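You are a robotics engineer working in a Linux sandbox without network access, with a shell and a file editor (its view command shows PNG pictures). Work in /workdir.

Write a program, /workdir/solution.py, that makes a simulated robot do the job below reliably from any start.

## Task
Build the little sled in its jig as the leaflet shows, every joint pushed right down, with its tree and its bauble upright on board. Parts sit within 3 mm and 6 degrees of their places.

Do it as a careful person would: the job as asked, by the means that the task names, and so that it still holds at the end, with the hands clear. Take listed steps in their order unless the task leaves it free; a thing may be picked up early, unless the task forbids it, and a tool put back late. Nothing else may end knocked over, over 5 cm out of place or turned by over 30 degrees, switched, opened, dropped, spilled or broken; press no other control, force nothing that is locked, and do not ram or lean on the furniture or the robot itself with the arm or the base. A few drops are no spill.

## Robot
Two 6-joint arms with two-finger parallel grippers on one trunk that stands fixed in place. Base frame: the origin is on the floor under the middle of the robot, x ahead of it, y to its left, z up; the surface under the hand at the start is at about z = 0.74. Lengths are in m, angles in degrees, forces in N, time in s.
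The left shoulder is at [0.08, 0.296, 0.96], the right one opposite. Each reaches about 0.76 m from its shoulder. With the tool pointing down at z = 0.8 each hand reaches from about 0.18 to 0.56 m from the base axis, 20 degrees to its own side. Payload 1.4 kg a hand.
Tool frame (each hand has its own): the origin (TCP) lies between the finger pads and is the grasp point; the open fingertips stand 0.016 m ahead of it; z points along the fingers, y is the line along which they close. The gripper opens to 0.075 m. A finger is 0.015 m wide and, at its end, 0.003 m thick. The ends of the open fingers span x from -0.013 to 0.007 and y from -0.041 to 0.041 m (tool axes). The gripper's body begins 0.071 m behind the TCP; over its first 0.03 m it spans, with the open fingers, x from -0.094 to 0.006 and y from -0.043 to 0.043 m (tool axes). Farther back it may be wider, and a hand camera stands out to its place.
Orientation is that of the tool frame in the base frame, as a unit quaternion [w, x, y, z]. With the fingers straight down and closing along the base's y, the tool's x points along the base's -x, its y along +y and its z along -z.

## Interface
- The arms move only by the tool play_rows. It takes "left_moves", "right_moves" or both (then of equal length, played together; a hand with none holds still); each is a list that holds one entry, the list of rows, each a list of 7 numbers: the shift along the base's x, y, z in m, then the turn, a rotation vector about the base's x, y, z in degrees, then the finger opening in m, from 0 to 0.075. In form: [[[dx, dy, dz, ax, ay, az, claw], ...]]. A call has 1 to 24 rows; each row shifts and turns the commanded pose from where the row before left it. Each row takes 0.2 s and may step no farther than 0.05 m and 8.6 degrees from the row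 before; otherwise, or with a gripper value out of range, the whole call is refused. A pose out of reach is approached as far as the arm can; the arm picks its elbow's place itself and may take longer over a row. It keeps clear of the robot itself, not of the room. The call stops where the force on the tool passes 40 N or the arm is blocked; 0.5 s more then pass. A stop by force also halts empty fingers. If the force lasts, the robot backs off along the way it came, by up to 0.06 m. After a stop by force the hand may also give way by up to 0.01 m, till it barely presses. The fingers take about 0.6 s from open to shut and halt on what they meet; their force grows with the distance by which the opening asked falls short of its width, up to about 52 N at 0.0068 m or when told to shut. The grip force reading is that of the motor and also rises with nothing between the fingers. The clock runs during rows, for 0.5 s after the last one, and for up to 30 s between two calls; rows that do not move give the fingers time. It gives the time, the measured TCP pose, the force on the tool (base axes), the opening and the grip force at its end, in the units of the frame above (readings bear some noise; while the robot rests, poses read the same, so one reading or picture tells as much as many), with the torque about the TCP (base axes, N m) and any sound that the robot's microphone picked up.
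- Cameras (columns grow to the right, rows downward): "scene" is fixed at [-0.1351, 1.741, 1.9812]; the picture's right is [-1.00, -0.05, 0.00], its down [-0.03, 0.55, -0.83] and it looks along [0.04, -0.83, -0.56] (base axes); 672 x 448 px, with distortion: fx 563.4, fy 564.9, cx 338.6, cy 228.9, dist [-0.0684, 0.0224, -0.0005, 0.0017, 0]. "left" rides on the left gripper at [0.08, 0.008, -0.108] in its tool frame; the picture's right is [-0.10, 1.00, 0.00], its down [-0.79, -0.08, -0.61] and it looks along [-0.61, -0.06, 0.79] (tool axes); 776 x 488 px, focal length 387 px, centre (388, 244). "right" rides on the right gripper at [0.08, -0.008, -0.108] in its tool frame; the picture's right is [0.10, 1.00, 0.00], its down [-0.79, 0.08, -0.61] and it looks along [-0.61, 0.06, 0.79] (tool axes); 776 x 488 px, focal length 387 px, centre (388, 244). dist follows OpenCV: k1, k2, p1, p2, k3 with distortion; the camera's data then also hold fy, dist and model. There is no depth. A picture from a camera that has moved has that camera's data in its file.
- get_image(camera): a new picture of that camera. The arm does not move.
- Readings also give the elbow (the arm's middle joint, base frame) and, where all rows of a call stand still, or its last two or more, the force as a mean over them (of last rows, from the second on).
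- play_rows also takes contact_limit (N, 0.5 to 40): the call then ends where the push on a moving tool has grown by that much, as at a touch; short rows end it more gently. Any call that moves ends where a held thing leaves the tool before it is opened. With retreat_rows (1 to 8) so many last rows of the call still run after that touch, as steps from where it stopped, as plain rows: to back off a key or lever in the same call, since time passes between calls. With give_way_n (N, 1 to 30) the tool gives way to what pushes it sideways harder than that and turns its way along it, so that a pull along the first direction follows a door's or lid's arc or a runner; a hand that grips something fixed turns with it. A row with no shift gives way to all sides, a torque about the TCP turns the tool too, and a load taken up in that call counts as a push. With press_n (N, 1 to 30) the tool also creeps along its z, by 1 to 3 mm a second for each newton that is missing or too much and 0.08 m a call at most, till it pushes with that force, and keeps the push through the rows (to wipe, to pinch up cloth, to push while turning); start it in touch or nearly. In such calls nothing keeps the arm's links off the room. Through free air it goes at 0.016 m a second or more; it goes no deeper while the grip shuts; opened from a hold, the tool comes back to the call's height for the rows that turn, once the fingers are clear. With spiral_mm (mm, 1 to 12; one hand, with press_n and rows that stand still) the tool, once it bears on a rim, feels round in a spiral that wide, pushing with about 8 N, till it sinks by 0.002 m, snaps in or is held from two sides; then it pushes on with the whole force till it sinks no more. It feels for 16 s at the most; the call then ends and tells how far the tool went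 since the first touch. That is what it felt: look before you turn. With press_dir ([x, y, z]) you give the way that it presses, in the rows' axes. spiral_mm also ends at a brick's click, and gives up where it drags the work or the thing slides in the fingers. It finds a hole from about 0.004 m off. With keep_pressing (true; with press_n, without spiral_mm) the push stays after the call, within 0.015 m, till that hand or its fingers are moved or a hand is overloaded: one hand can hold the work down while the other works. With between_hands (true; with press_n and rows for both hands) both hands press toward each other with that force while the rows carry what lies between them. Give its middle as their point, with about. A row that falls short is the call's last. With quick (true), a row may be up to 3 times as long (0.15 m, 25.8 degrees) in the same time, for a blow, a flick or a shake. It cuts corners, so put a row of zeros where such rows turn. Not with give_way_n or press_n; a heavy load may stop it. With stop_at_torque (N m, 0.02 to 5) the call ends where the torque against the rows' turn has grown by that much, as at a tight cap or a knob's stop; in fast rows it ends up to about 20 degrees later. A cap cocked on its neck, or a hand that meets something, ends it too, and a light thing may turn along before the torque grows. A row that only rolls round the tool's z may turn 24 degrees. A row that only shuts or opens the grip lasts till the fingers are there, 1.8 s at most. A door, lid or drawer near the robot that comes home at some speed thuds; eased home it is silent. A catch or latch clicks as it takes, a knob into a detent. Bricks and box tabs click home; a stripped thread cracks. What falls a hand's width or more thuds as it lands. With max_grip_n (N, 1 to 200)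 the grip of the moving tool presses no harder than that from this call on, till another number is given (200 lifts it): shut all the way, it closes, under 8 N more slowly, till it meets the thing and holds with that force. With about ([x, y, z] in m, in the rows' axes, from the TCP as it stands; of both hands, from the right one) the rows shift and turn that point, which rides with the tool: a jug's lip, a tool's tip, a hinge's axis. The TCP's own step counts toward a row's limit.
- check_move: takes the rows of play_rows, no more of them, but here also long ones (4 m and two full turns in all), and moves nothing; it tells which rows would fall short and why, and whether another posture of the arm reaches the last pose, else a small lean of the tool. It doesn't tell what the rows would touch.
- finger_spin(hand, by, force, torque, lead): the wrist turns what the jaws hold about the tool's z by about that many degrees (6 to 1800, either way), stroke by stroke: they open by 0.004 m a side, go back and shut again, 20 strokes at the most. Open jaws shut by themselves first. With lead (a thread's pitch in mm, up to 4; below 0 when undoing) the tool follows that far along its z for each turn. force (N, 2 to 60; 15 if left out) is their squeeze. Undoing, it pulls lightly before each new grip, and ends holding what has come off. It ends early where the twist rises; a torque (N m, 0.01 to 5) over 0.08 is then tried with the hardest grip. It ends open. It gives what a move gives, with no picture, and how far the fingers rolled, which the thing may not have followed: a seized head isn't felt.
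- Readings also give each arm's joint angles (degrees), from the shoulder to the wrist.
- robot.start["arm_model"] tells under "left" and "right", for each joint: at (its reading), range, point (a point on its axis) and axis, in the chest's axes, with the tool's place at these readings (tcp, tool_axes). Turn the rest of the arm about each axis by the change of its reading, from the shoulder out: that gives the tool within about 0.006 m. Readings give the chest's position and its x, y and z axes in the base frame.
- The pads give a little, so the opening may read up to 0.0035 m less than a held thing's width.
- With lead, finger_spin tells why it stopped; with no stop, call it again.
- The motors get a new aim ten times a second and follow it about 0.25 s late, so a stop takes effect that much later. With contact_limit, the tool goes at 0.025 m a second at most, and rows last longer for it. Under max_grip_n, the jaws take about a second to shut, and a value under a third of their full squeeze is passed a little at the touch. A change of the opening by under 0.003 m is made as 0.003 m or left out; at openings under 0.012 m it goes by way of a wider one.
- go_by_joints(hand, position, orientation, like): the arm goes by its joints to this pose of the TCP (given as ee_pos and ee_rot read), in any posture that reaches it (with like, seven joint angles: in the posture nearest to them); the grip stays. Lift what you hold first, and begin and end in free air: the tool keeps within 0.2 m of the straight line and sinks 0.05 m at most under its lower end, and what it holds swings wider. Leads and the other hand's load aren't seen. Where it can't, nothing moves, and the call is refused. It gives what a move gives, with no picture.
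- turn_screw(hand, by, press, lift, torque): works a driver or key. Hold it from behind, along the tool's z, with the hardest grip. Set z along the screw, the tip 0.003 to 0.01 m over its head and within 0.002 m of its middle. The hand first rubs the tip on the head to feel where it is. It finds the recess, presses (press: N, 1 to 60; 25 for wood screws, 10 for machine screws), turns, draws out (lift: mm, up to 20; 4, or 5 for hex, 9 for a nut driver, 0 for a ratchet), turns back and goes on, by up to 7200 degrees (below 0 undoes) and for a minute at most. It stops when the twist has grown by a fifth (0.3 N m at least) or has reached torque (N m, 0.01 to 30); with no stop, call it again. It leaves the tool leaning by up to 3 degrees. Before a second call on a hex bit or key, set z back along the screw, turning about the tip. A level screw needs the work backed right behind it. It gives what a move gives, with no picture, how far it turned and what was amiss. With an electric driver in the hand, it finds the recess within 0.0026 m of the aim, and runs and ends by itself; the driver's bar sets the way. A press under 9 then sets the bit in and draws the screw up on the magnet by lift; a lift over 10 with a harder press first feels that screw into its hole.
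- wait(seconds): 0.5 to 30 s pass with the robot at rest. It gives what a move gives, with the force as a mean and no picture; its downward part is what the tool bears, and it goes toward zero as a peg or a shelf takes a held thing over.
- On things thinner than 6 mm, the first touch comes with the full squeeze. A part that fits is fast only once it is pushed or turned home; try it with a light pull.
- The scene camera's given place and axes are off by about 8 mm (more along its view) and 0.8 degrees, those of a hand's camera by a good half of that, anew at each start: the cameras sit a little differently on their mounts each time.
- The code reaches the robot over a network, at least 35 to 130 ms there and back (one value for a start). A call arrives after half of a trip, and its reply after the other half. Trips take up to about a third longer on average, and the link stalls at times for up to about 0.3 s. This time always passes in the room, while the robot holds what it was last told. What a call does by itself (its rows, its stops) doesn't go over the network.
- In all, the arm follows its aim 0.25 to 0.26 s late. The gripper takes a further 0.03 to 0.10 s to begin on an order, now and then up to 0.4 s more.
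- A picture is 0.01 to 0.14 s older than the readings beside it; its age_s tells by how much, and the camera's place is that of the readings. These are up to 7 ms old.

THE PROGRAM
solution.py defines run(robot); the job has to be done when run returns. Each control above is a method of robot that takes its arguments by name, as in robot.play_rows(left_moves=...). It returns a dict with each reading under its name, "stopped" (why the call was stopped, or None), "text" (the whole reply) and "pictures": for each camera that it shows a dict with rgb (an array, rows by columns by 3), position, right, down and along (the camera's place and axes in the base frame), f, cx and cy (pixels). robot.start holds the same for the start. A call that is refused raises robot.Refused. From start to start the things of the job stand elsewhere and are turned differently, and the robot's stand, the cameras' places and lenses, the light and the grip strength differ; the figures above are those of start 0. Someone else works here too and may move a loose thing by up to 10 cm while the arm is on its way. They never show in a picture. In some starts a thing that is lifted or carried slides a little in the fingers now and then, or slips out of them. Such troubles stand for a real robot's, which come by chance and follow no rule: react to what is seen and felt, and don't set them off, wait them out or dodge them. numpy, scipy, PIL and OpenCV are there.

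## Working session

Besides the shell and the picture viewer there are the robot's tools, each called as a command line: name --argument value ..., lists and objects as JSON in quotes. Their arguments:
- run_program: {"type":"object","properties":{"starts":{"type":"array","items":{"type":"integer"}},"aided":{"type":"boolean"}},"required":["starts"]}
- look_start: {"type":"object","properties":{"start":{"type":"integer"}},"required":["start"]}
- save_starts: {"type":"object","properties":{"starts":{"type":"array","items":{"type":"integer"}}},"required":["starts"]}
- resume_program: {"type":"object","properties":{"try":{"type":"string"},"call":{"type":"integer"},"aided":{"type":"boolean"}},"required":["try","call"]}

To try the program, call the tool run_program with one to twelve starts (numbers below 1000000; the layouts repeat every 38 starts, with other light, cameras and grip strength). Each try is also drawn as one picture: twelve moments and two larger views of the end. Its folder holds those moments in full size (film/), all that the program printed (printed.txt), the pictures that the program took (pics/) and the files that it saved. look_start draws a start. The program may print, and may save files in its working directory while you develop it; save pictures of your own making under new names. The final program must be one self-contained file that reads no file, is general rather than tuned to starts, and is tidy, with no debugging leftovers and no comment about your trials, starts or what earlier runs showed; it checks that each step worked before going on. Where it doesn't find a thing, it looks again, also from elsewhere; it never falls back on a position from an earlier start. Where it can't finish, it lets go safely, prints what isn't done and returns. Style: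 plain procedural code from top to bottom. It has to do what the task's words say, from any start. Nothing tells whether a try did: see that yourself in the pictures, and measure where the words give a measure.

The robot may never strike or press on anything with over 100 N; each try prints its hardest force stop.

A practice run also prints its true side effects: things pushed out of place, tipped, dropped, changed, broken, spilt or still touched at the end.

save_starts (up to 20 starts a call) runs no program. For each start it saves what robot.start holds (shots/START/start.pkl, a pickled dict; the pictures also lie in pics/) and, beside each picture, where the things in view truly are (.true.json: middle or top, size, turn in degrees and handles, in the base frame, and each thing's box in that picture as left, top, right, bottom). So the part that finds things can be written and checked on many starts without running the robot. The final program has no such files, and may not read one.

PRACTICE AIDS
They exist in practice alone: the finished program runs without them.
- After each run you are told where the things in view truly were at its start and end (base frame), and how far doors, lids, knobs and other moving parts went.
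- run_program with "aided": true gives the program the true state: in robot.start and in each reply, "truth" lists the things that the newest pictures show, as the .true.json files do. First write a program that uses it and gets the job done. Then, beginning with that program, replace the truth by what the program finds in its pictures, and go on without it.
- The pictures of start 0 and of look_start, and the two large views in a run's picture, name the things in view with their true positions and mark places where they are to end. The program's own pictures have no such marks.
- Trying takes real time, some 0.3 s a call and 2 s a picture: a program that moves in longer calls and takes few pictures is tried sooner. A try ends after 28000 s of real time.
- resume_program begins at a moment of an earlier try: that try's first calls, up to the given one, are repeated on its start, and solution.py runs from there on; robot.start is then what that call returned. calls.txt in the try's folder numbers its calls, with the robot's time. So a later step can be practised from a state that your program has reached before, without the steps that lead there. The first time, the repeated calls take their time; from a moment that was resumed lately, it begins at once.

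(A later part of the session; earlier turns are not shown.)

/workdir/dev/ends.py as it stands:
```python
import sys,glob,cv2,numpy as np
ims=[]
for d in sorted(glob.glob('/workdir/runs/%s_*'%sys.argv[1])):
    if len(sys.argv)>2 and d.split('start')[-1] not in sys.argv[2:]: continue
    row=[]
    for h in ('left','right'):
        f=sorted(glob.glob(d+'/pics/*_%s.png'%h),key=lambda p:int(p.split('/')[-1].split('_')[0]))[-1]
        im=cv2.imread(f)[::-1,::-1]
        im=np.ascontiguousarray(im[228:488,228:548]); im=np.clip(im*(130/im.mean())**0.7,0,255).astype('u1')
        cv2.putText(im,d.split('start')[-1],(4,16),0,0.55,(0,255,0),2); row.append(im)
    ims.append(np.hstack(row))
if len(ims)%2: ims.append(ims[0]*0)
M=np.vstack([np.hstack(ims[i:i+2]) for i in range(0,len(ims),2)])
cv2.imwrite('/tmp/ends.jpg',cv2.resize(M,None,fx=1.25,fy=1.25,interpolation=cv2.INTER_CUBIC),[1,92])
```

run_program --starts '[2030,2031,2032,2033,2034,2035,2036,2037]' --aided false

```text
start 2030: the program ran to its end; ended at 860 s after 748 calls; force stops 0; side effects: none; picture: runs/090_start2030/film.png
truly, at the start (base frame, m): sled runner middle [0.448, 0.308, 0.778], turned -88.0 degrees; sled runner middle [0.449, 0.263, 0.778], turned -88.0 degrees; cross bearer middle [0.302, 0.091, 0.756], turned 134.0 degrees; cross bearer middle [0.528, 0.212, 0.756], turned 8.0 degrees; backrest middle [0.519, 0.393, 0.784], turned -88.0 degrees; narrow slat middle [0.348, -0.059, 0.756], turned -69.0 degrees; narrow slat middle [0.39, -0.171, 0.756], turned -69.0 degrees; wide slat middle [0.369, -0.115, 0.756], turned -69.0 degrees; tow bar middle [0.623, 0.016, 0.748], turned 88.0 degrees; small bauble middle [0.589, -0.096, 0.772], turned 43.0 degrees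; mini yarn tree middle [0.525, -0.174, 0.777], turned -89.0 degrees; green mailer left front ear middle [0.305, -0.413, 0.741], turned to -0.0 degrees (shut 90.0, open 0.0); green mailer left outer wall middle [0.375, -0.395, 0.741], turned to -0.0 degrees (shut 90.0, open 0.0); green mailer left wall top middle [0.375, -0.36, 0.741], turned to -0.0 degrees (shut 90.0, open 0.0); green mailer front wall middle [0.303, -0.53, 0.741], turned to -0.0 degrees (shut 90.0, open 0.0); green mailer left inner wall middle [0.375, -0.326, 0.741], turned to -0.0 degrees (shut 90.0, open 0.0)
truly, at the end (base frame, m): sled runner middle [0.456, 0.17, 0.782], turned -90.0 degrees; sled runner middle [0.456, 0.09, 0.782], turned -90.0 degrees; cross bearer middle [0.416, 0.13, 0.794], turned 90.0 degrees; cross bearer middle [0.521, 0.13, 0.794], turned 90.0 degrees; backrest middle [0.559, 0.129, 0.819], turned -90.0 degrees; narrow slat middle [0.469, 0.088, 0.804], turned -90.0 degrees; narrow slat middle [0.469, 0.172, 0.804], turned -90.0 degrees; wide slat middle [0.469, 0.13, 0.803], turned -90.0 degrees; tow bar middle [0.354, 0.13, 0.804], turned 90.0 degrees; small bauble middle [0.489, 0.13, 0.835], turned 42.0 degrees; mini yarn tree middle [0.441, 0.13, 0.834], turned -114.0 degrees; green mailer left front ear middle [0.305, -0.413, 0.741], turned to -0.0 degrees (shut 90.0, open 0.0); green mailer left outer wall middle [0.375, -0.395, 0.741], turned to -0.0 degrees (shut 90.0, open 0.0); green mailer left wall top middle [0.375, -0.36, 0.741], turned to -0.0 degrees (shut 90.0, open 0.0); green mailer front wall middle [0.303, -0.53, 0.741], turned to -0.0 degrees (shut 90.0, open 0.0); green mailer left inner wall middle [0.375, -0.326, 0.741], turned to -0.0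 degrees (shut 90.0, open 0.0)
truly, parts that move: green mailer left front ear turns from 90 (shut) to 0 (open) degrees: -0 at the start, -0 to -0 on the way, -0 at the end; green mailer left outer wall turns from 90 (shut) to 0 (open) degrees: -0 at the start, -0 to -0 on the way, -0 at the end; green mailer left wall top turns from 90 (shut) to 0 (open) degrees: -0 at the start, -0 to -0 on the way, -0 at the end; green mailer front wall turns from 90 (shut) to 0 (open) degrees: -0 at the start, -0 to -0 on the way, -0 at the end; green mailer left inner wall turns from 90 (shut) to 0 (open) degrees: -0 at the start, -0 to -0 on the way, -0 at the end; green mailer left back ear turns from 90 (shut) to 0 (open) degrees: 0 at the start, 0 to 0 on the way, 0 at the end; green mailer left lid wing turns from 90 (shut) to 0 (open) degrees: 0 at the start, 0 to 0 on the way, 0 at the end
The sled is built.

start 2031: the program ran to its end; ended at 908 s after 824 calls; force stops 0; side effects: none; picture: runs/090_start2031/film.png
truly, at the start (base frame, m): sled runner middle [0.479, 0.243, 0.778], turned -81.0 degrees; sled runner middle [0.486, 0.198, 0.778], turned -81.0 degrees; cross bearer middle [0.299, 0.188, 0.756], turned 98.0 degrees; cross bearer middle [0.462, 0.323, 0.76], turned -81.0 degrees; backrest middle [0.541, 0.335, 0.784], turned -81.0 degrees; narrow slat middle [0.369, -0.058, 0.756], turned -100.0 degrees; narrow slat middle [0.348, -0.176, 0.756], turned -100.0 degrees; wide slat middle [0.359, -0.117, 0.756], turned -100.0 degrees; tow bar middle [0.599, 0.021, 0.748], turned -102.0 degrees; small bauble middle [0.588, -0.091, 0.772], turned 126.0 degrees; mini yarn tree middle [0.487, -0.274, 0.777], turned 76.0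 degrees; clear dome middle [0.387, 0.58, 0.777], turned -90.0 degrees; slat rest middle [0.359, -0.117, 0.746], turned -100.0 degrees; name board middle [0.537, 0.54, 0.763], turned -90.0 degrees; big bauble cap middle [0.527, 0.625, 0.756], turned -90.0 degrees; snow base middle [0.458, 0.755, 0.783], turned -90.0 degrees
truly, at the end (base frame, m): sled runner middle [0.456, 0.12, 0.782], turned -90.0 degrees; sled runner middle [0.456, 0.04, 0.782], turned -90.0 degrees; cross bearer middle [0.521, 0.08, 0.794], turned 90.0 degrees; cross bearer middle [0.416, 0.08, 0.794], turned -90.0 degrees; backrest middle [0.558, 0.08, 0.818], turned -90.0 degrees; narrow slat middle [0.469, 0.038, 0.803], turned -90.0 degrees; narrow slat middle [0.469, 0.122, 0.803], turned -90.0 degrees; wide slat middle [0.469, 0.08, 0.803], turned -90.0 degrees; tow bar middle [0.354, 0.08, 0.804], turned -90.0 degrees; small bauble middle [0.489, 0.079, 0.835], turned 125.0 degrees; mini yarn tree middle [0.441, 0.08, 0.833], turned 141.0 degrees; green mailer left front ear middle [0.305, -0.463, 0.741], turned to -0.0 degrees (shut 90.0, open 0.0); green mailer left wall top middle [0.375, -0.41, 0.741], turned to -0.0 degrees (shut 90.0, open 0.0); green mailer left outer wall middle [0.375, -0.445, 0.741], turned to -0.0 degrees (shut 90.0, open 0.0); green mailer left inner wall middle [0.375, -0.376, 0.741], turned to -0.0 degrees (shut 90.0, open 0.0); green mailer left back ear middle [0.445, -0.463, 0.741], turned to 0.0 degrees (shut 90.0, open 0.0)
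truly, parts that move: green mailer left front ear turns from 90 (shut) to 0 (open) degrees: -0 at the start, -0 to -0 on the way, -0 at the end; green mailer left wall top turns from 90 (shut) to 0 (open) degrees: -0 at the start, -0 to -0 on the way, -0 at the end; green mailer left outer wall turns from 90 (shut) to 0 (open) degrees: -0 at the start, -0 to -0 on the way, -0 at the end; green mailer left inner wall turns from 90 (shut) to 0 (open) degrees: -0 at the start, -0 to -0 on the way, -0 at the end; green mailer left back ear turns from 90 (shut) to 0 (open) degrees: 0 at the start, 0 to 0 on the way, 0 at the end; green mailer left lid wing turns from 90 (shut) to 0 (open) degrees: 0 at the start, 0 to 0 on the way, 0 at the end
The sled is built.

start 2032: the program ran to its end; ended at 991 s after 871 calls; force stops 0; side effects: none; picture: runs/090_start2032/film.png
truly, at the start (base frame, m): sled runner middle [0.445, 0.254, 0.778], turned -94.0 degrees; sled runner middle [0.442, 0.209, 0.778], turned -94.0 degrees; cross bearer middle [0.283, 0.297, 0.756], turned -51.0 degrees; cross bearer middle [0.625, 0.309, 0.756], turned 82.0 degrees; backrest middle [0.526, 0.33, 0.784], turned -94.0 degrees; narrow slat middle [0.332, -0.034, 0.756], turned -83.0 degrees; narrow slat middle [0.346, -0.154, 0.756], turned -83.0 degrees; wide slat middle [0.339, -0.094, 0.756], turned -83.0 degrees; tow bar middle [0.683, -0.193, 0.748], turned 56.0 degrees; small bauble middle [0.616, -0.22, 0.772], turned 11.0 degrees; mini yarn tree middle [0.394, -0.271, 0.777], turned -176.0 degrees; slotted rack middle [0.458, 0.293, 0.745], turned -94.0 degrees; slat rest middle [0.339, -0.094, 0.746], turned -83.0 degrees; ornament rack middle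 [0.522, -0.12, 0.748], turned -90.0 degrees; green mailer left inner wall middle [0.375, -0.376, 0.741], turned to -0.0 degrees (shut 90.0, open 0.0); leaflet middle [0.769, 0.13, 0.873], turned -87.0 degrees
truly, at the end (base frame, m): sled runner middle [0.457, 0.12, 0.782], turned -90.0 degrees; sled runner middle [0.456, 0.04, 0.782], turned -90.0 degrees; cross bearer middle [0.417, 0.08, 0.794], turned -90.0 degrees; cross bearer middle [0.522, 0.08, 0.794], turned 90.0 degrees; backrest middle [0.558, 0.08, 0.818], turned -90.0 degrees; narrow slat middle [0.469, 0.038, 0.804], turned -90.0 degrees; narrow slat middle [0.47, 0.122, 0.804], turned -90.0 degrees; wide slat middle [0.469, 0.08, 0.803], turned -90.0 degrees; tow bar middle [0.354, 0.08, 0.804], turned 90.0 degrees; small bauble middle [0.49, 0.08, 0.835], turned 20.0 degrees; mini yarn tree middle [0.441, 0.08, 0.834], turned 167.0 degrees; green mailer left front ear middle [0.305, -0.463, 0.741], turned to -0.0 degrees (shut 90.0, open 0.0); green mailer left wall top middle [0.375, -0.41, 0.741], turned to -0.0 degrees (shut 90.0, open 0.0); green mailer left outer wall middle [0.375, -0.445, 0.741], turned to -0.0 degrees (shut 90.0, open 0.0); green mailer left inner wall middle [0.375, -0.376, 0.741], turned to -0.0 degrees (shut 90.0, open 0.0); clear dome middle [0.387, 0.58, 0.777], turned -90.0 degrees
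truly, parts that move: green mailer left inner wall turns from 90 (shut) to 0 (open) degrees: -0 at the start, -0 to -0 on the way, -0 at the end; green mailer left front ear turns from 90 (shut) to 0 (open) degrees: -0 at the start, -0 to -0 on the way, -0 at the end; green mailer left wall top turns from 90 (shut) to 0 (open) degrees: -0 at the start, -0 to -0 on the way, -0 at the end; green mailer left outer wall turns from 90 (shut) to 0 (open) degrees: -0 at the start, -0 to -0 on the way, -0 at the end; green mailer left back ear turns from 90 (shut) to 0 (open) degrees: 0 at the start, 0 to 0 on the way, 0 at the end; green mailer left lid wing turns from 90 (shut) to 0 (open) degrees: 0 at the start, 0 to 0 on the way, 0 at the end
The sled is built.

start 2033: the program ran to its end; ended at 1066 s after 893 calls; force stops 0; side effects: none; picture: runs/090_start2033/film.png
truly, at the start (base frame, m): sled runner middle [0.343, 0.326, 0.778], turned -80.0 degrees; sled runner middle [0.351, 0.281, 0.778], turned -80.0 degrees; cross bearer middle [0.555, 0.323, 0.756], turned -73.0 degrees; cross bearer middle [0.324, 0.405, 0.76], turned -80.0 degrees; backrest middle [0.403, 0.419, 0.784], turned -80.0 degrees; narrow slat middle [0.298, 0.013, 0.756], turned -89.0 degrees; narrow slat middle [0.301, -0.107, 0.756], turned -89.0 degrees; wide slat middle [0.3, -0.047, 0.756], turned -89.0 degrees; tow bar middle [0.652, -0.071, 0.748], turned -163.0 degrees; small bauble middle [0.473, 0.084, 0.772], turned -69.0 degrees; mini yarn tree middle [0.573, -0.041, 0.75], turned -108.0 degrees; green mailer left outer wall middle [0.325, -0.345, 0.741], turned to -0.0 degrees (shut 90.0, open 0.0); green mailer left front ear middle [0.255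, -0.363, 0.741], turned to -0.0 degrees (shut 90.0, open 0.0); slotted rack middle [0.346, 0.367, 0.745], turned -80.0 degrees; green mailer left wall top middle [0.325, -0.31, 0.741], turned to -0.0 degrees (shut 90.0, open 0.0); green mailer left back ear middle [0.395, -0.363, 0.741], turned to 0.0 degrees (shut 90.0, open 0.0)
truly, at the end (base frame, m): sled runner middle [0.407, 0.221, 0.782], turned -90.0 degrees; sled runner middle [0.407, 0.141, 0.782], turned -90.0 degrees; cross bearer middle [0.472, 0.18, 0.795], turned -90.0 degrees; cross bearer middle [0.367, 0.181, 0.794], turned 90.0 degrees; backrest middle [0.509, 0.18, 0.818], turned -90.0 degrees; narrow slat middle [0.42, 0.138, 0.803], turned -90.0 degrees; narrow slat middle [0.42, 0.222, 0.805], turned -90.0 degrees; wide slat middle [0.42, 0.18, 0.804], turned -90.0 degrees; tow bar middle [0.304, 0.18, 0.804], turned -90.0 degrees; small bauble middle [0.44, 0.18, 0.836], turned 2.0 degrees; mini yarn tree middle [0.392, 0.18, 0.834], turned -51.0 degrees; green mailer middle [0.325, -0.48, 0.741], turned -90.0 degrees; slotted rack middle [0.345, 0.366, 0.745], turned -80.0 degrees; green mailer left outer wall middle [0.325, -0.345, 0.741], turned to -0.0 degrees (shut 90.0, open 0.0); green mailer left front ear middle [0.255, -0.363, 0.741], turned to -0.0 degrees (shut 90.0, open 0.0); green mailer front wall middle [0.253, -0.48, 0.741], turned to -0.0 degrees (shut 90.0, open 0.0)
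truly, parts that move: green mailer left outer wall turns from 90 (shut) to 0 (open) degrees: -0 at the start, -0 to -0 on the way, -0 at the end; green mailer left front ear turns from 90 (shut) to 0 (open) degrees: -0 at the start, -0 to -0 on the way, -0 at the end; green mailer left wall top turns from 90 (shut) to 0 (open) degrees: -0 at the start, -0 to -0 on the way, -0 at the end; green mailer left back ear turns from 90 (shut) to 0 (open) degrees: 0 at the start, 0 to 0 on the way, 0 at the end; green mailer front wall turns from 90 (shut) to 0 (open) degrees: -0 at the start, -0 to -0 on the way, -0 at the end; green mailer left inner wall turns from 90 (shut) to 0 (open) degrees: -0 at the start, -0 to -0 on the way, -0 at the end; green mailer left lid wing turns from 90 (shut) to 0 (open) degrees: 0 at the start, 0 to 0 on the way, 0 at the end; green mailer back wall turns from 90 (shut) to 0 (open) degrees: -0 at the start, -0 to -0 on the way, -0 at the end
The sled is built.

start 2034: the program ran to its end; ended at 841 s after 814 calls; force stops 0; side effects: none; picture: runs/090_start2034/film.png
truly, at the start (base frame, m): sled runner middle [0.417, 0.307, 0.778], turned -89.0 degrees; sled runner middle [0.418, 0.262, 0.778], turned -89.0 degrees; cross bearer middle [0.271, 0.25, 0.756], turned 82.0 degrees; cross bearer middle [0.613, 0.242, 0.756], turned -52.0 degrees; backrest middle [0.491, 0.39, 0.784], turned -89.0 degrees; narrow slat middle [0.359, -0.038, 0.756], turned -76.0 degrees; narrow slat middle [0.388, -0.155, 0.756], turned -76.0 degrees; wide slat middle [0.373, -0.096, 0.756], turned -76.0 degrees; tow bar middle [0.514, 0.037, 0.748], turned 9.0 degrees; small bauble middle [0.623, -0.037, 0.772],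 turned -145.0 degrees; mini yarn tree middle [0.647, -0.137, 0.777], turned 70.0 degrees; green mailer left front ear middle [0.305, -0.413, 0.741], turned to -0.0 degrees (shut 90.0, open 0.0); green mailer left outer wall middle [0.375, -0.395, 0.741], turned to -0.0 degrees (shut 90.0, open 0.0); green mailer left wall top middle [0.375, -0.36, 0.741], turned to -0.0 degrees (shut 90.0, open 0.0); green mailer left inner wall middle [0.375, -0.326, 0.741], turned to -0.0 degrees (shut 90.0, open 0.0); green mailer front wall middle [0.303, -0.53, 0.741], turned to -0.0 degrees (shut 90.0, open 0.0)
truly, at the end (base frame, m): sled runner middle [0.457, 0.17, 0.782], turned -90.0 degrees; sled runner middle [0.457, 0.09, 0.782], turned -90.0 degrees; cross bearer middle [0.417, 0.13, 0.794], turned 90.0 degrees; cross bearer middle [0.522, 0.13, 0.794], turned -90.0 degrees; backrest middle [0.559, 0.13, 0.818], turned -90.0 degrees; narrow slat middle [0.47, 0.088, 0.804], turned -90.0 degrees; narrow slat middle [0.469, 0.172, 0.804], turned -90.0 degrees; wide slat middle [0.47, 0.13, 0.803], turned -90.0 degrees; tow bar middle [0.354, 0.13, 0.804], turned -90.0 degrees; small bauble middle [0.489, 0.13, 0.835], turned -145.0 degrees; mini yarn tree middle [0.441, 0.13, 0.834], turned 100.0 degrees; green mailer left front ear middle [0.305, -0.413, 0.741], turned to -0.0 degrees (shut 90.0, open 0.0); green mailer left outer wall middle [0.375, -0.395, 0.741], turned to -0.0 degrees (shut 90.0, open 0.0); green mailer left wall top middle [0.375, -0.36, 0.741], turned to -0.0 degrees (shut 90.0, open 0.0); green mailer left inner wall middle [0.375, -0.326, 0.741], turned to -0.0 degrees (shut 90.0, open 0.0); green mailer front wall middle [0.303, -0.53,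 0.741], turned to -0.0 degrees (shut 90.0, open 0.0)
truly, parts that move: green mailer left front ear turns from 90 (shut) to 0 (open) degrees: -0 at the start, -0 to -0 on the way, -0 at the end; green mailer left outer wall turns from 90 (shut) to 0 (open) degrees: -0 at the start, -0 to -0 on the way, -0 at the end; green mailer left wall top turns from 90 (shut) to 0 (open) degrees: -0 at the start, -0 to -0 on the way, -0 at the end; green mailer left inner wall turns from 90 (shut) to 0 (open) degrees: -0 at the start, -0 to -0 on the way, -0 at the end; green mailer front wall turns from 90 (shut) to 0 (open) degrees: -0 at the start, -0 to -0 on the way, -0 at the end; green mailer left back ear turns from 90 (shut) to 0 (open) degrees: 0 at the start, 0 to 0 on the way, 0 at the end; green mailer left lid wing turns from 90 (shut) to 0 (open) degrees: 0 at the start, 0 to 0 on the way, 0 at the end
The sled is built.

start 2035: the program ran to its end; ended at 1086 s after 949 calls; force stops 0; side effects: none; picture: runs/090_start2035/film.png
truly, at the start (base frame, m): sled runner middle [0.388, 0.271, 0.778], turned -85.0 degrees; sled runner middle [0.392, 0.226, 0.778], turned -85.0 degrees; cross bearer middle [0.464, 0.464, 0.756], turned 177.0 degrees; cross bearer middle [0.568, 0.299, 0.756], turned -97.0 degrees; backrest middle [0.457, 0.358, 0.784], turned -85.0 degrees; narrow slat middle [0.36, 0.004, 0.756], turned -91.0 degrees; narrow slat middle [0.357, -0.116, 0.756], turned -91.0 degrees; wide slat middle [0.358, -0.056, 0.756], turned -91.0 degrees; tow bar middle [0.635, -0.076, 0.748], turned 118.0 degrees; small bauble middle [0.594, 0.032, 0.772], turned 34.0 degrees; mini yarn tree middle [0.563, -0.143, 0.777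], turned -165.0 degrees; green mailer left front ear middle [0.305, -0.413, 0.741], turned to -0.0 degrees (shut 90.0, open 0.0); green mailer left outer wall middle [0.375, -0.395, 0.741], turned to -0.0 degrees (shut 90.0, open 0.0); green mailer left wall top middle [0.375, -0.36, 0.741], turned to -0.0 degrees (shut 90.0, open 0.0); green mailer left inner wall middle [0.375, -0.326, 0.741], turned to -0.0 degrees (shut 90.0, open 0.0); green mailer front wall middle [0.303, -0.53, 0.741], turned to -0.0 degrees (shut 90.0, open 0.0)
truly, at the end (base frame, m): sled runner middle [0.456, 0.17, 0.782], turned -90.0 degrees; sled runner middle [0.456, 0.09, 0.782], turned -90.0 degrees; cross bearer middle [0.417, 0.13, 0.794], turned 90.0 degrees; cross bearer middle [0.522, 0.13, 0.794], turned 90.0 degrees; backrest middle [0.559, 0.13, 0.818], turned -90.0 degrees; narrow slat middle [0.47, 0.088, 0.804], turned -90.0 degrees; narrow slat middle [0.469, 0.172, 0.804], turned -90.0 degrees; wide slat middle [0.469, 0.13, 0.803], turned -90.0 degrees; tow bar middle [0.354, 0.13, 0.805], turned 90.0 degrees; small bauble middle [0.489, 0.131, 0.835], turned 2.0 degrees; mini yarn tree middle [0.441, 0.13, 0.834], turned -110.0 degrees; green mailer left front ear middle [0.305, -0.413, 0.741], turned to -0.0 degrees (shut 90.0, open 0.0); green mailer left outer wall middle [0.375, -0.395, 0.741], turned to -0.0 degrees (shut 90.0, open 0.0); green mailer left wall top middle [0.375, -0.36, 0.741], turned to -0.0 degrees (shut 90.0, open 0.0); green mailer left inner wall middle [0.375, -0.326, 0.741], turned to -0.0 degrees (shut 90.0, open 0.0); green mailer front wall middle [0.303, -0.53, 0.741], turned to -0.0 degrees (shut 90.0, open 0.0)
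truly, parts that move: green mailer left front ear turns from 90 (shut) to 0 (open) degrees: -0 at the start, -0 to -0 on the way, -0 at the end; green mailer left outer wall turns from 90 (shut) to 0 (open) degrees: -0 at the start, -0 to -0 on the way, -0 at the end; green mailer left wall top turns from 90 (shut) to 0 (open) degrees: -0 at the start, -0 to -0 on the way, -0 at the end; green mailer left inner wall turns from 90 (shut) to 0 (open) degrees: -0 at the start, -0 to -0 on the way, -0 at the end; green mailer front wall turns from 90 (shut) to 0 (open) degrees: -0 at the start, -0 to -0 on the way, -0 at the end; green mailer left back ear turns from 90 (shut) to 0 (open) degrees: 0 at the start, 0 to 0 on the way, 0 at the end; green mailer left lid wing turns from 90 (shut) to 0 (open) degrees: 0 at the start, 0 to 0 on the way, 0 at the end
The sled is built.

start 2036: the program ran to its end; ended at 1226 s after 1084 calls; force stops 0; side effects: none; picture: runs/090_start2036/film.png
truly, at the start (base frame, m): sled runner middle [0.459, 0.261, 0.778], turned -90.0 degrees; sled runner middle [0.459, 0.216, 0.778], turned -90.0 degrees; cross bearer middle [0.334, 0.145, 0.756], turned 8.0 degrees; cross bearer middle [0.636, 0.285, 0.756], turned -96.0 degrees; backrest middle [0.534, 0.343, 0.784], turned -90.0 degrees; narrow slat middle [0.394, -0.098, 0.756], turned -77.0 degrees; narrow slat middle [0.422, -0.215, 0.756], turned -77.0 degrees; wide slat middle [0.408, -0.157, 0.756], turned -77.0 degrees; tow bar middle [0.579, -0.013, 0.748], turned 16.0 degrees; small bauble middle [0.601, -0.127, 0.772], turned -57.0 degrees; mini yarn tree middle [0.673, -0.065, 0.777], turned -150.0 degrees; clear dome middle [0.437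, 0.58, 0.777], turned -90.0 degrees; green mailer left front ear middle [0.355, -0.463, 0.741], turned to -0.0 degrees (shut 90.0, open 0.0); green mailer left outer wall middle [0.425, -0.445, 0.741], turned to -0.0 degrees (shut 90.0, open 0.0); green mailer left wall top middle [0.425, -0.41, 0.741], turned to -0.0 degrees (shut 90.0, open 0.0); green mailer left inner wall middle [0.425, -0.376, 0.741], turned to -0.0 degrees (shut 90.0, open 0.0)
truly, at the end (base frame, m): sled runner middle [0.507, 0.121, 0.782], turned -90.0 degrees; sled runner middle [0.507, 0.041, 0.782], turned -90.0 degrees; cross bearer middle [0.467, 0.081, 0.794], turned -90.0 degrees; cross bearer middle [0.572, 0.081, 0.794], turned -90.0 degrees; backrest middle [0.609, 0.081, 0.818], turned -90.0 degrees; narrow slat middle [0.52, 0.039, 0.804], turned -90.0 degrees; narrow slat middle [0.52, 0.123, 0.804], turned -90.0 degrees; wide slat middle [0.52, 0.081, 0.803], turned -90.0 degrees; tow bar middle [0.404, 0.08, 0.804], turned 89.0 degrees; small bauble middle [0.54, 0.081, 0.836], turned -58.0 degrees; mini yarn tree middle [0.492, 0.081, 0.834], turned -134.0 degrees; green mailer left front ear middle [0.355, -0.463, 0.741], turned to -0.0 degrees (shut 90.0, open 0.0); green mailer left wall top middle [0.425, -0.41, 0.741], turned to -0.0 degrees (shut 90.0, open 0.0); green mailer left outer wall middle [0.425, -0.445, 0.741], turned to -0.0 degrees (shut 90.0, open 0.0); green mailer left inner wall middle [0.425, -0.376, 0.741], turned to -0.0 degrees (shut 90.0, open 0.0); clear dome middle [0.437, 0.58, 0.777], turned -90.0 degrees
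truly, parts that move: green mailer left front ear turns from 90 (shut) to 0 (open) degrees: -0 at the start, -0 to -0 on the way, -0 at the end; green mailer left outer wall turns from 90 (shut) to 0 (open) degrees: -0 at the start, -0 to -0 on the way, -0 at the end; green mailer left wall top turns from 90 (shut) to 0 (open) degrees: -0 at the start, -0 to -0 on the way, -0 at the end; green mailer left inner wall turns from 90 (shut) to 0 (open) degrees: -0 at the start, -0 to -0 on the way, -0 at the end; green mailer front wall turns from 90 (shut) to 0 (open) degrees: -0 at the start, -0 to -0 on the way, -0 at the end; green mailer left back ear turns from 90 (shut) to 0 (open) degrees: 0 at the start, 0 to 0 on the way, 0 at the end; green mailer left lid wing turns from 90 (shut) to 0 (open) degrees: 0 at the start, 0 to 0 on the way, 0 at the end
The sled is built.

start 2037: the program ran to its end; ended at 921 s after 811 calls; force stops 0; side effects: none; picture: runs/090_start2037/film.png
truly, at the start (base frame, m): sled runner middle [0.371, 0.275, 0.778], turned -94.0 degrees; sled runner middle [0.368, 0.23, 0.778], turned -94.0 degrees; cross bearer middle [0.398, 0.457, 0.756], turned -170.0 degrees; cross bearer middle [0.562, 0.239, 0.756], turned 39.0 degrees; backrest middle [0.453, 0.351, 0.784], turned -94.0 degrees; narrow slat middle [0.311, 0.025, 0.756], turned -98.0 degrees; narrow slat middle [0.296, -0.094, 0.756], turned -98.0 degrees; wide slat middle [0.303, -0.035, 0.756], turned -98.0 degrees; tow bar middle [0.517, -0.18, 0.748], turned -123.0 degrees; small bauble middle [0.466, 0.03, 0.784], turned -92.0 degrees; mini yarn tree middle [0.347, -0.174, 0.777], turned -5.0 degrees; green mailer left outer wall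 middle [0.325, -0.395, 0.741], turned to -0.0 degrees (shut 90.0, open 0.0); green mailer left front ear middle [0.255, -0.413, 0.741], turned to -0.0 degrees (shut 90.0, open 0.0); green mailer left wall top middle [0.325, -0.36, 0.741], turned to -0.0 degrees (shut 90.0, open 0.0); green mailer left inner wall middle [0.325, -0.326, 0.741], turned to -0.0 degrees (shut 90.0, open 0.0); green mailer left back ear middle [0.395, -0.413, 0.741], turned to 0.0 degrees (shut 90.0, open 0.0)
truly, at the end (base frame, m): sled runner middle [0.407, 0.169, 0.782], turned -90.0 degrees; sled runner middle [0.407, 0.09, 0.782], turned -90.0 degrees; cross bearer middle [0.367, 0.13, 0.794], turned 90.0 degrees; cross bearer middle [0.472, 0.13, 0.794], turned -90.0 degrees; backrest middle [0.509, 0.129, 0.818], turned -90.0 degrees; narrow slat middle [0.42, 0.088, 0.804], turned -90.0 degrees; narrow slat middle [0.419, 0.171, 0.804], turned -90.0 degrees; wide slat middle [0.42, 0.129, 0.803], turned -90.0 degrees; tow bar middle [0.304, 0.129, 0.804], turned -90.0 degrees; small bauble middle [0.44, 0.129, 0.835], turned 7.0 degrees; mini yarn tree middle [0.392, 0.13, 0.834], turned 3.0 degrees; green mailer left outer wall middle [0.325, -0.395, 0.741], turned to -0.0 degrees (shut 90.0, open 0.0); green mailer left front ear middle [0.255, -0.413, 0.741], turned to -0.0 degrees (shut 90.0, open 0.0); green mailer left wall top middle [0.325, -0.36, 0.741], turned to -0.0 degrees (shut 90.0, open 0.0); green mailer left back ear middle [0.395, -0.413, 0.741], turned to 0.0 degrees (shut 90.0, open 0.0); green mailer left inner wall middle [0.325, -0.326, 0.741], turned to -0.0 degrees (shut 90.0, open 0.0)
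truly, parts that move: green mailer left outer wall turns from 90 (shut) to 0 (open) degrees: -0 at the start, -0 to -0 on the way, -0 at the end; green mailer left front ear turns from 90 (shut) to 0 (open) degrees: -0 at the start, -0 to -0 on the way, -0 at the end; green mailer left wall top turns from 90 (shut) to 0 (open) degrees: -0 at the start, -0 to -0 on the way, -0 at the end; green mailer left inner wall turns from 90 (shut) to 0 (open) degrees: -0 at the start, -0 to -0 on the way, -0 at the end; green mailer left back ear turns from 90 (shut) to 0 (open) degrees: 0 at the start, 0 to 0 on the way, 0 at the end; green mailer left lid wing turns from 90 (shut) to 0 (open) degrees: 0 at the start, 0 to 0 on the way, 0 at the end; green mailer front wall turns from 90 (shut) to 0 (open) degrees: -0 at the start, -0 to -0 on the way, -0 at the end
The sled is built.
```

```bash
cd /workdir && cmp solution.py final_v4.py && echo same && ls runs | tail -10 && python3 dev/ends.py 090
```

```text
same
089_start2028
089_start2029
090_start2030
090_start2031
090_start2032
090_start2033
090_start2034
090_start2035
090_start2036
090_start2037
```

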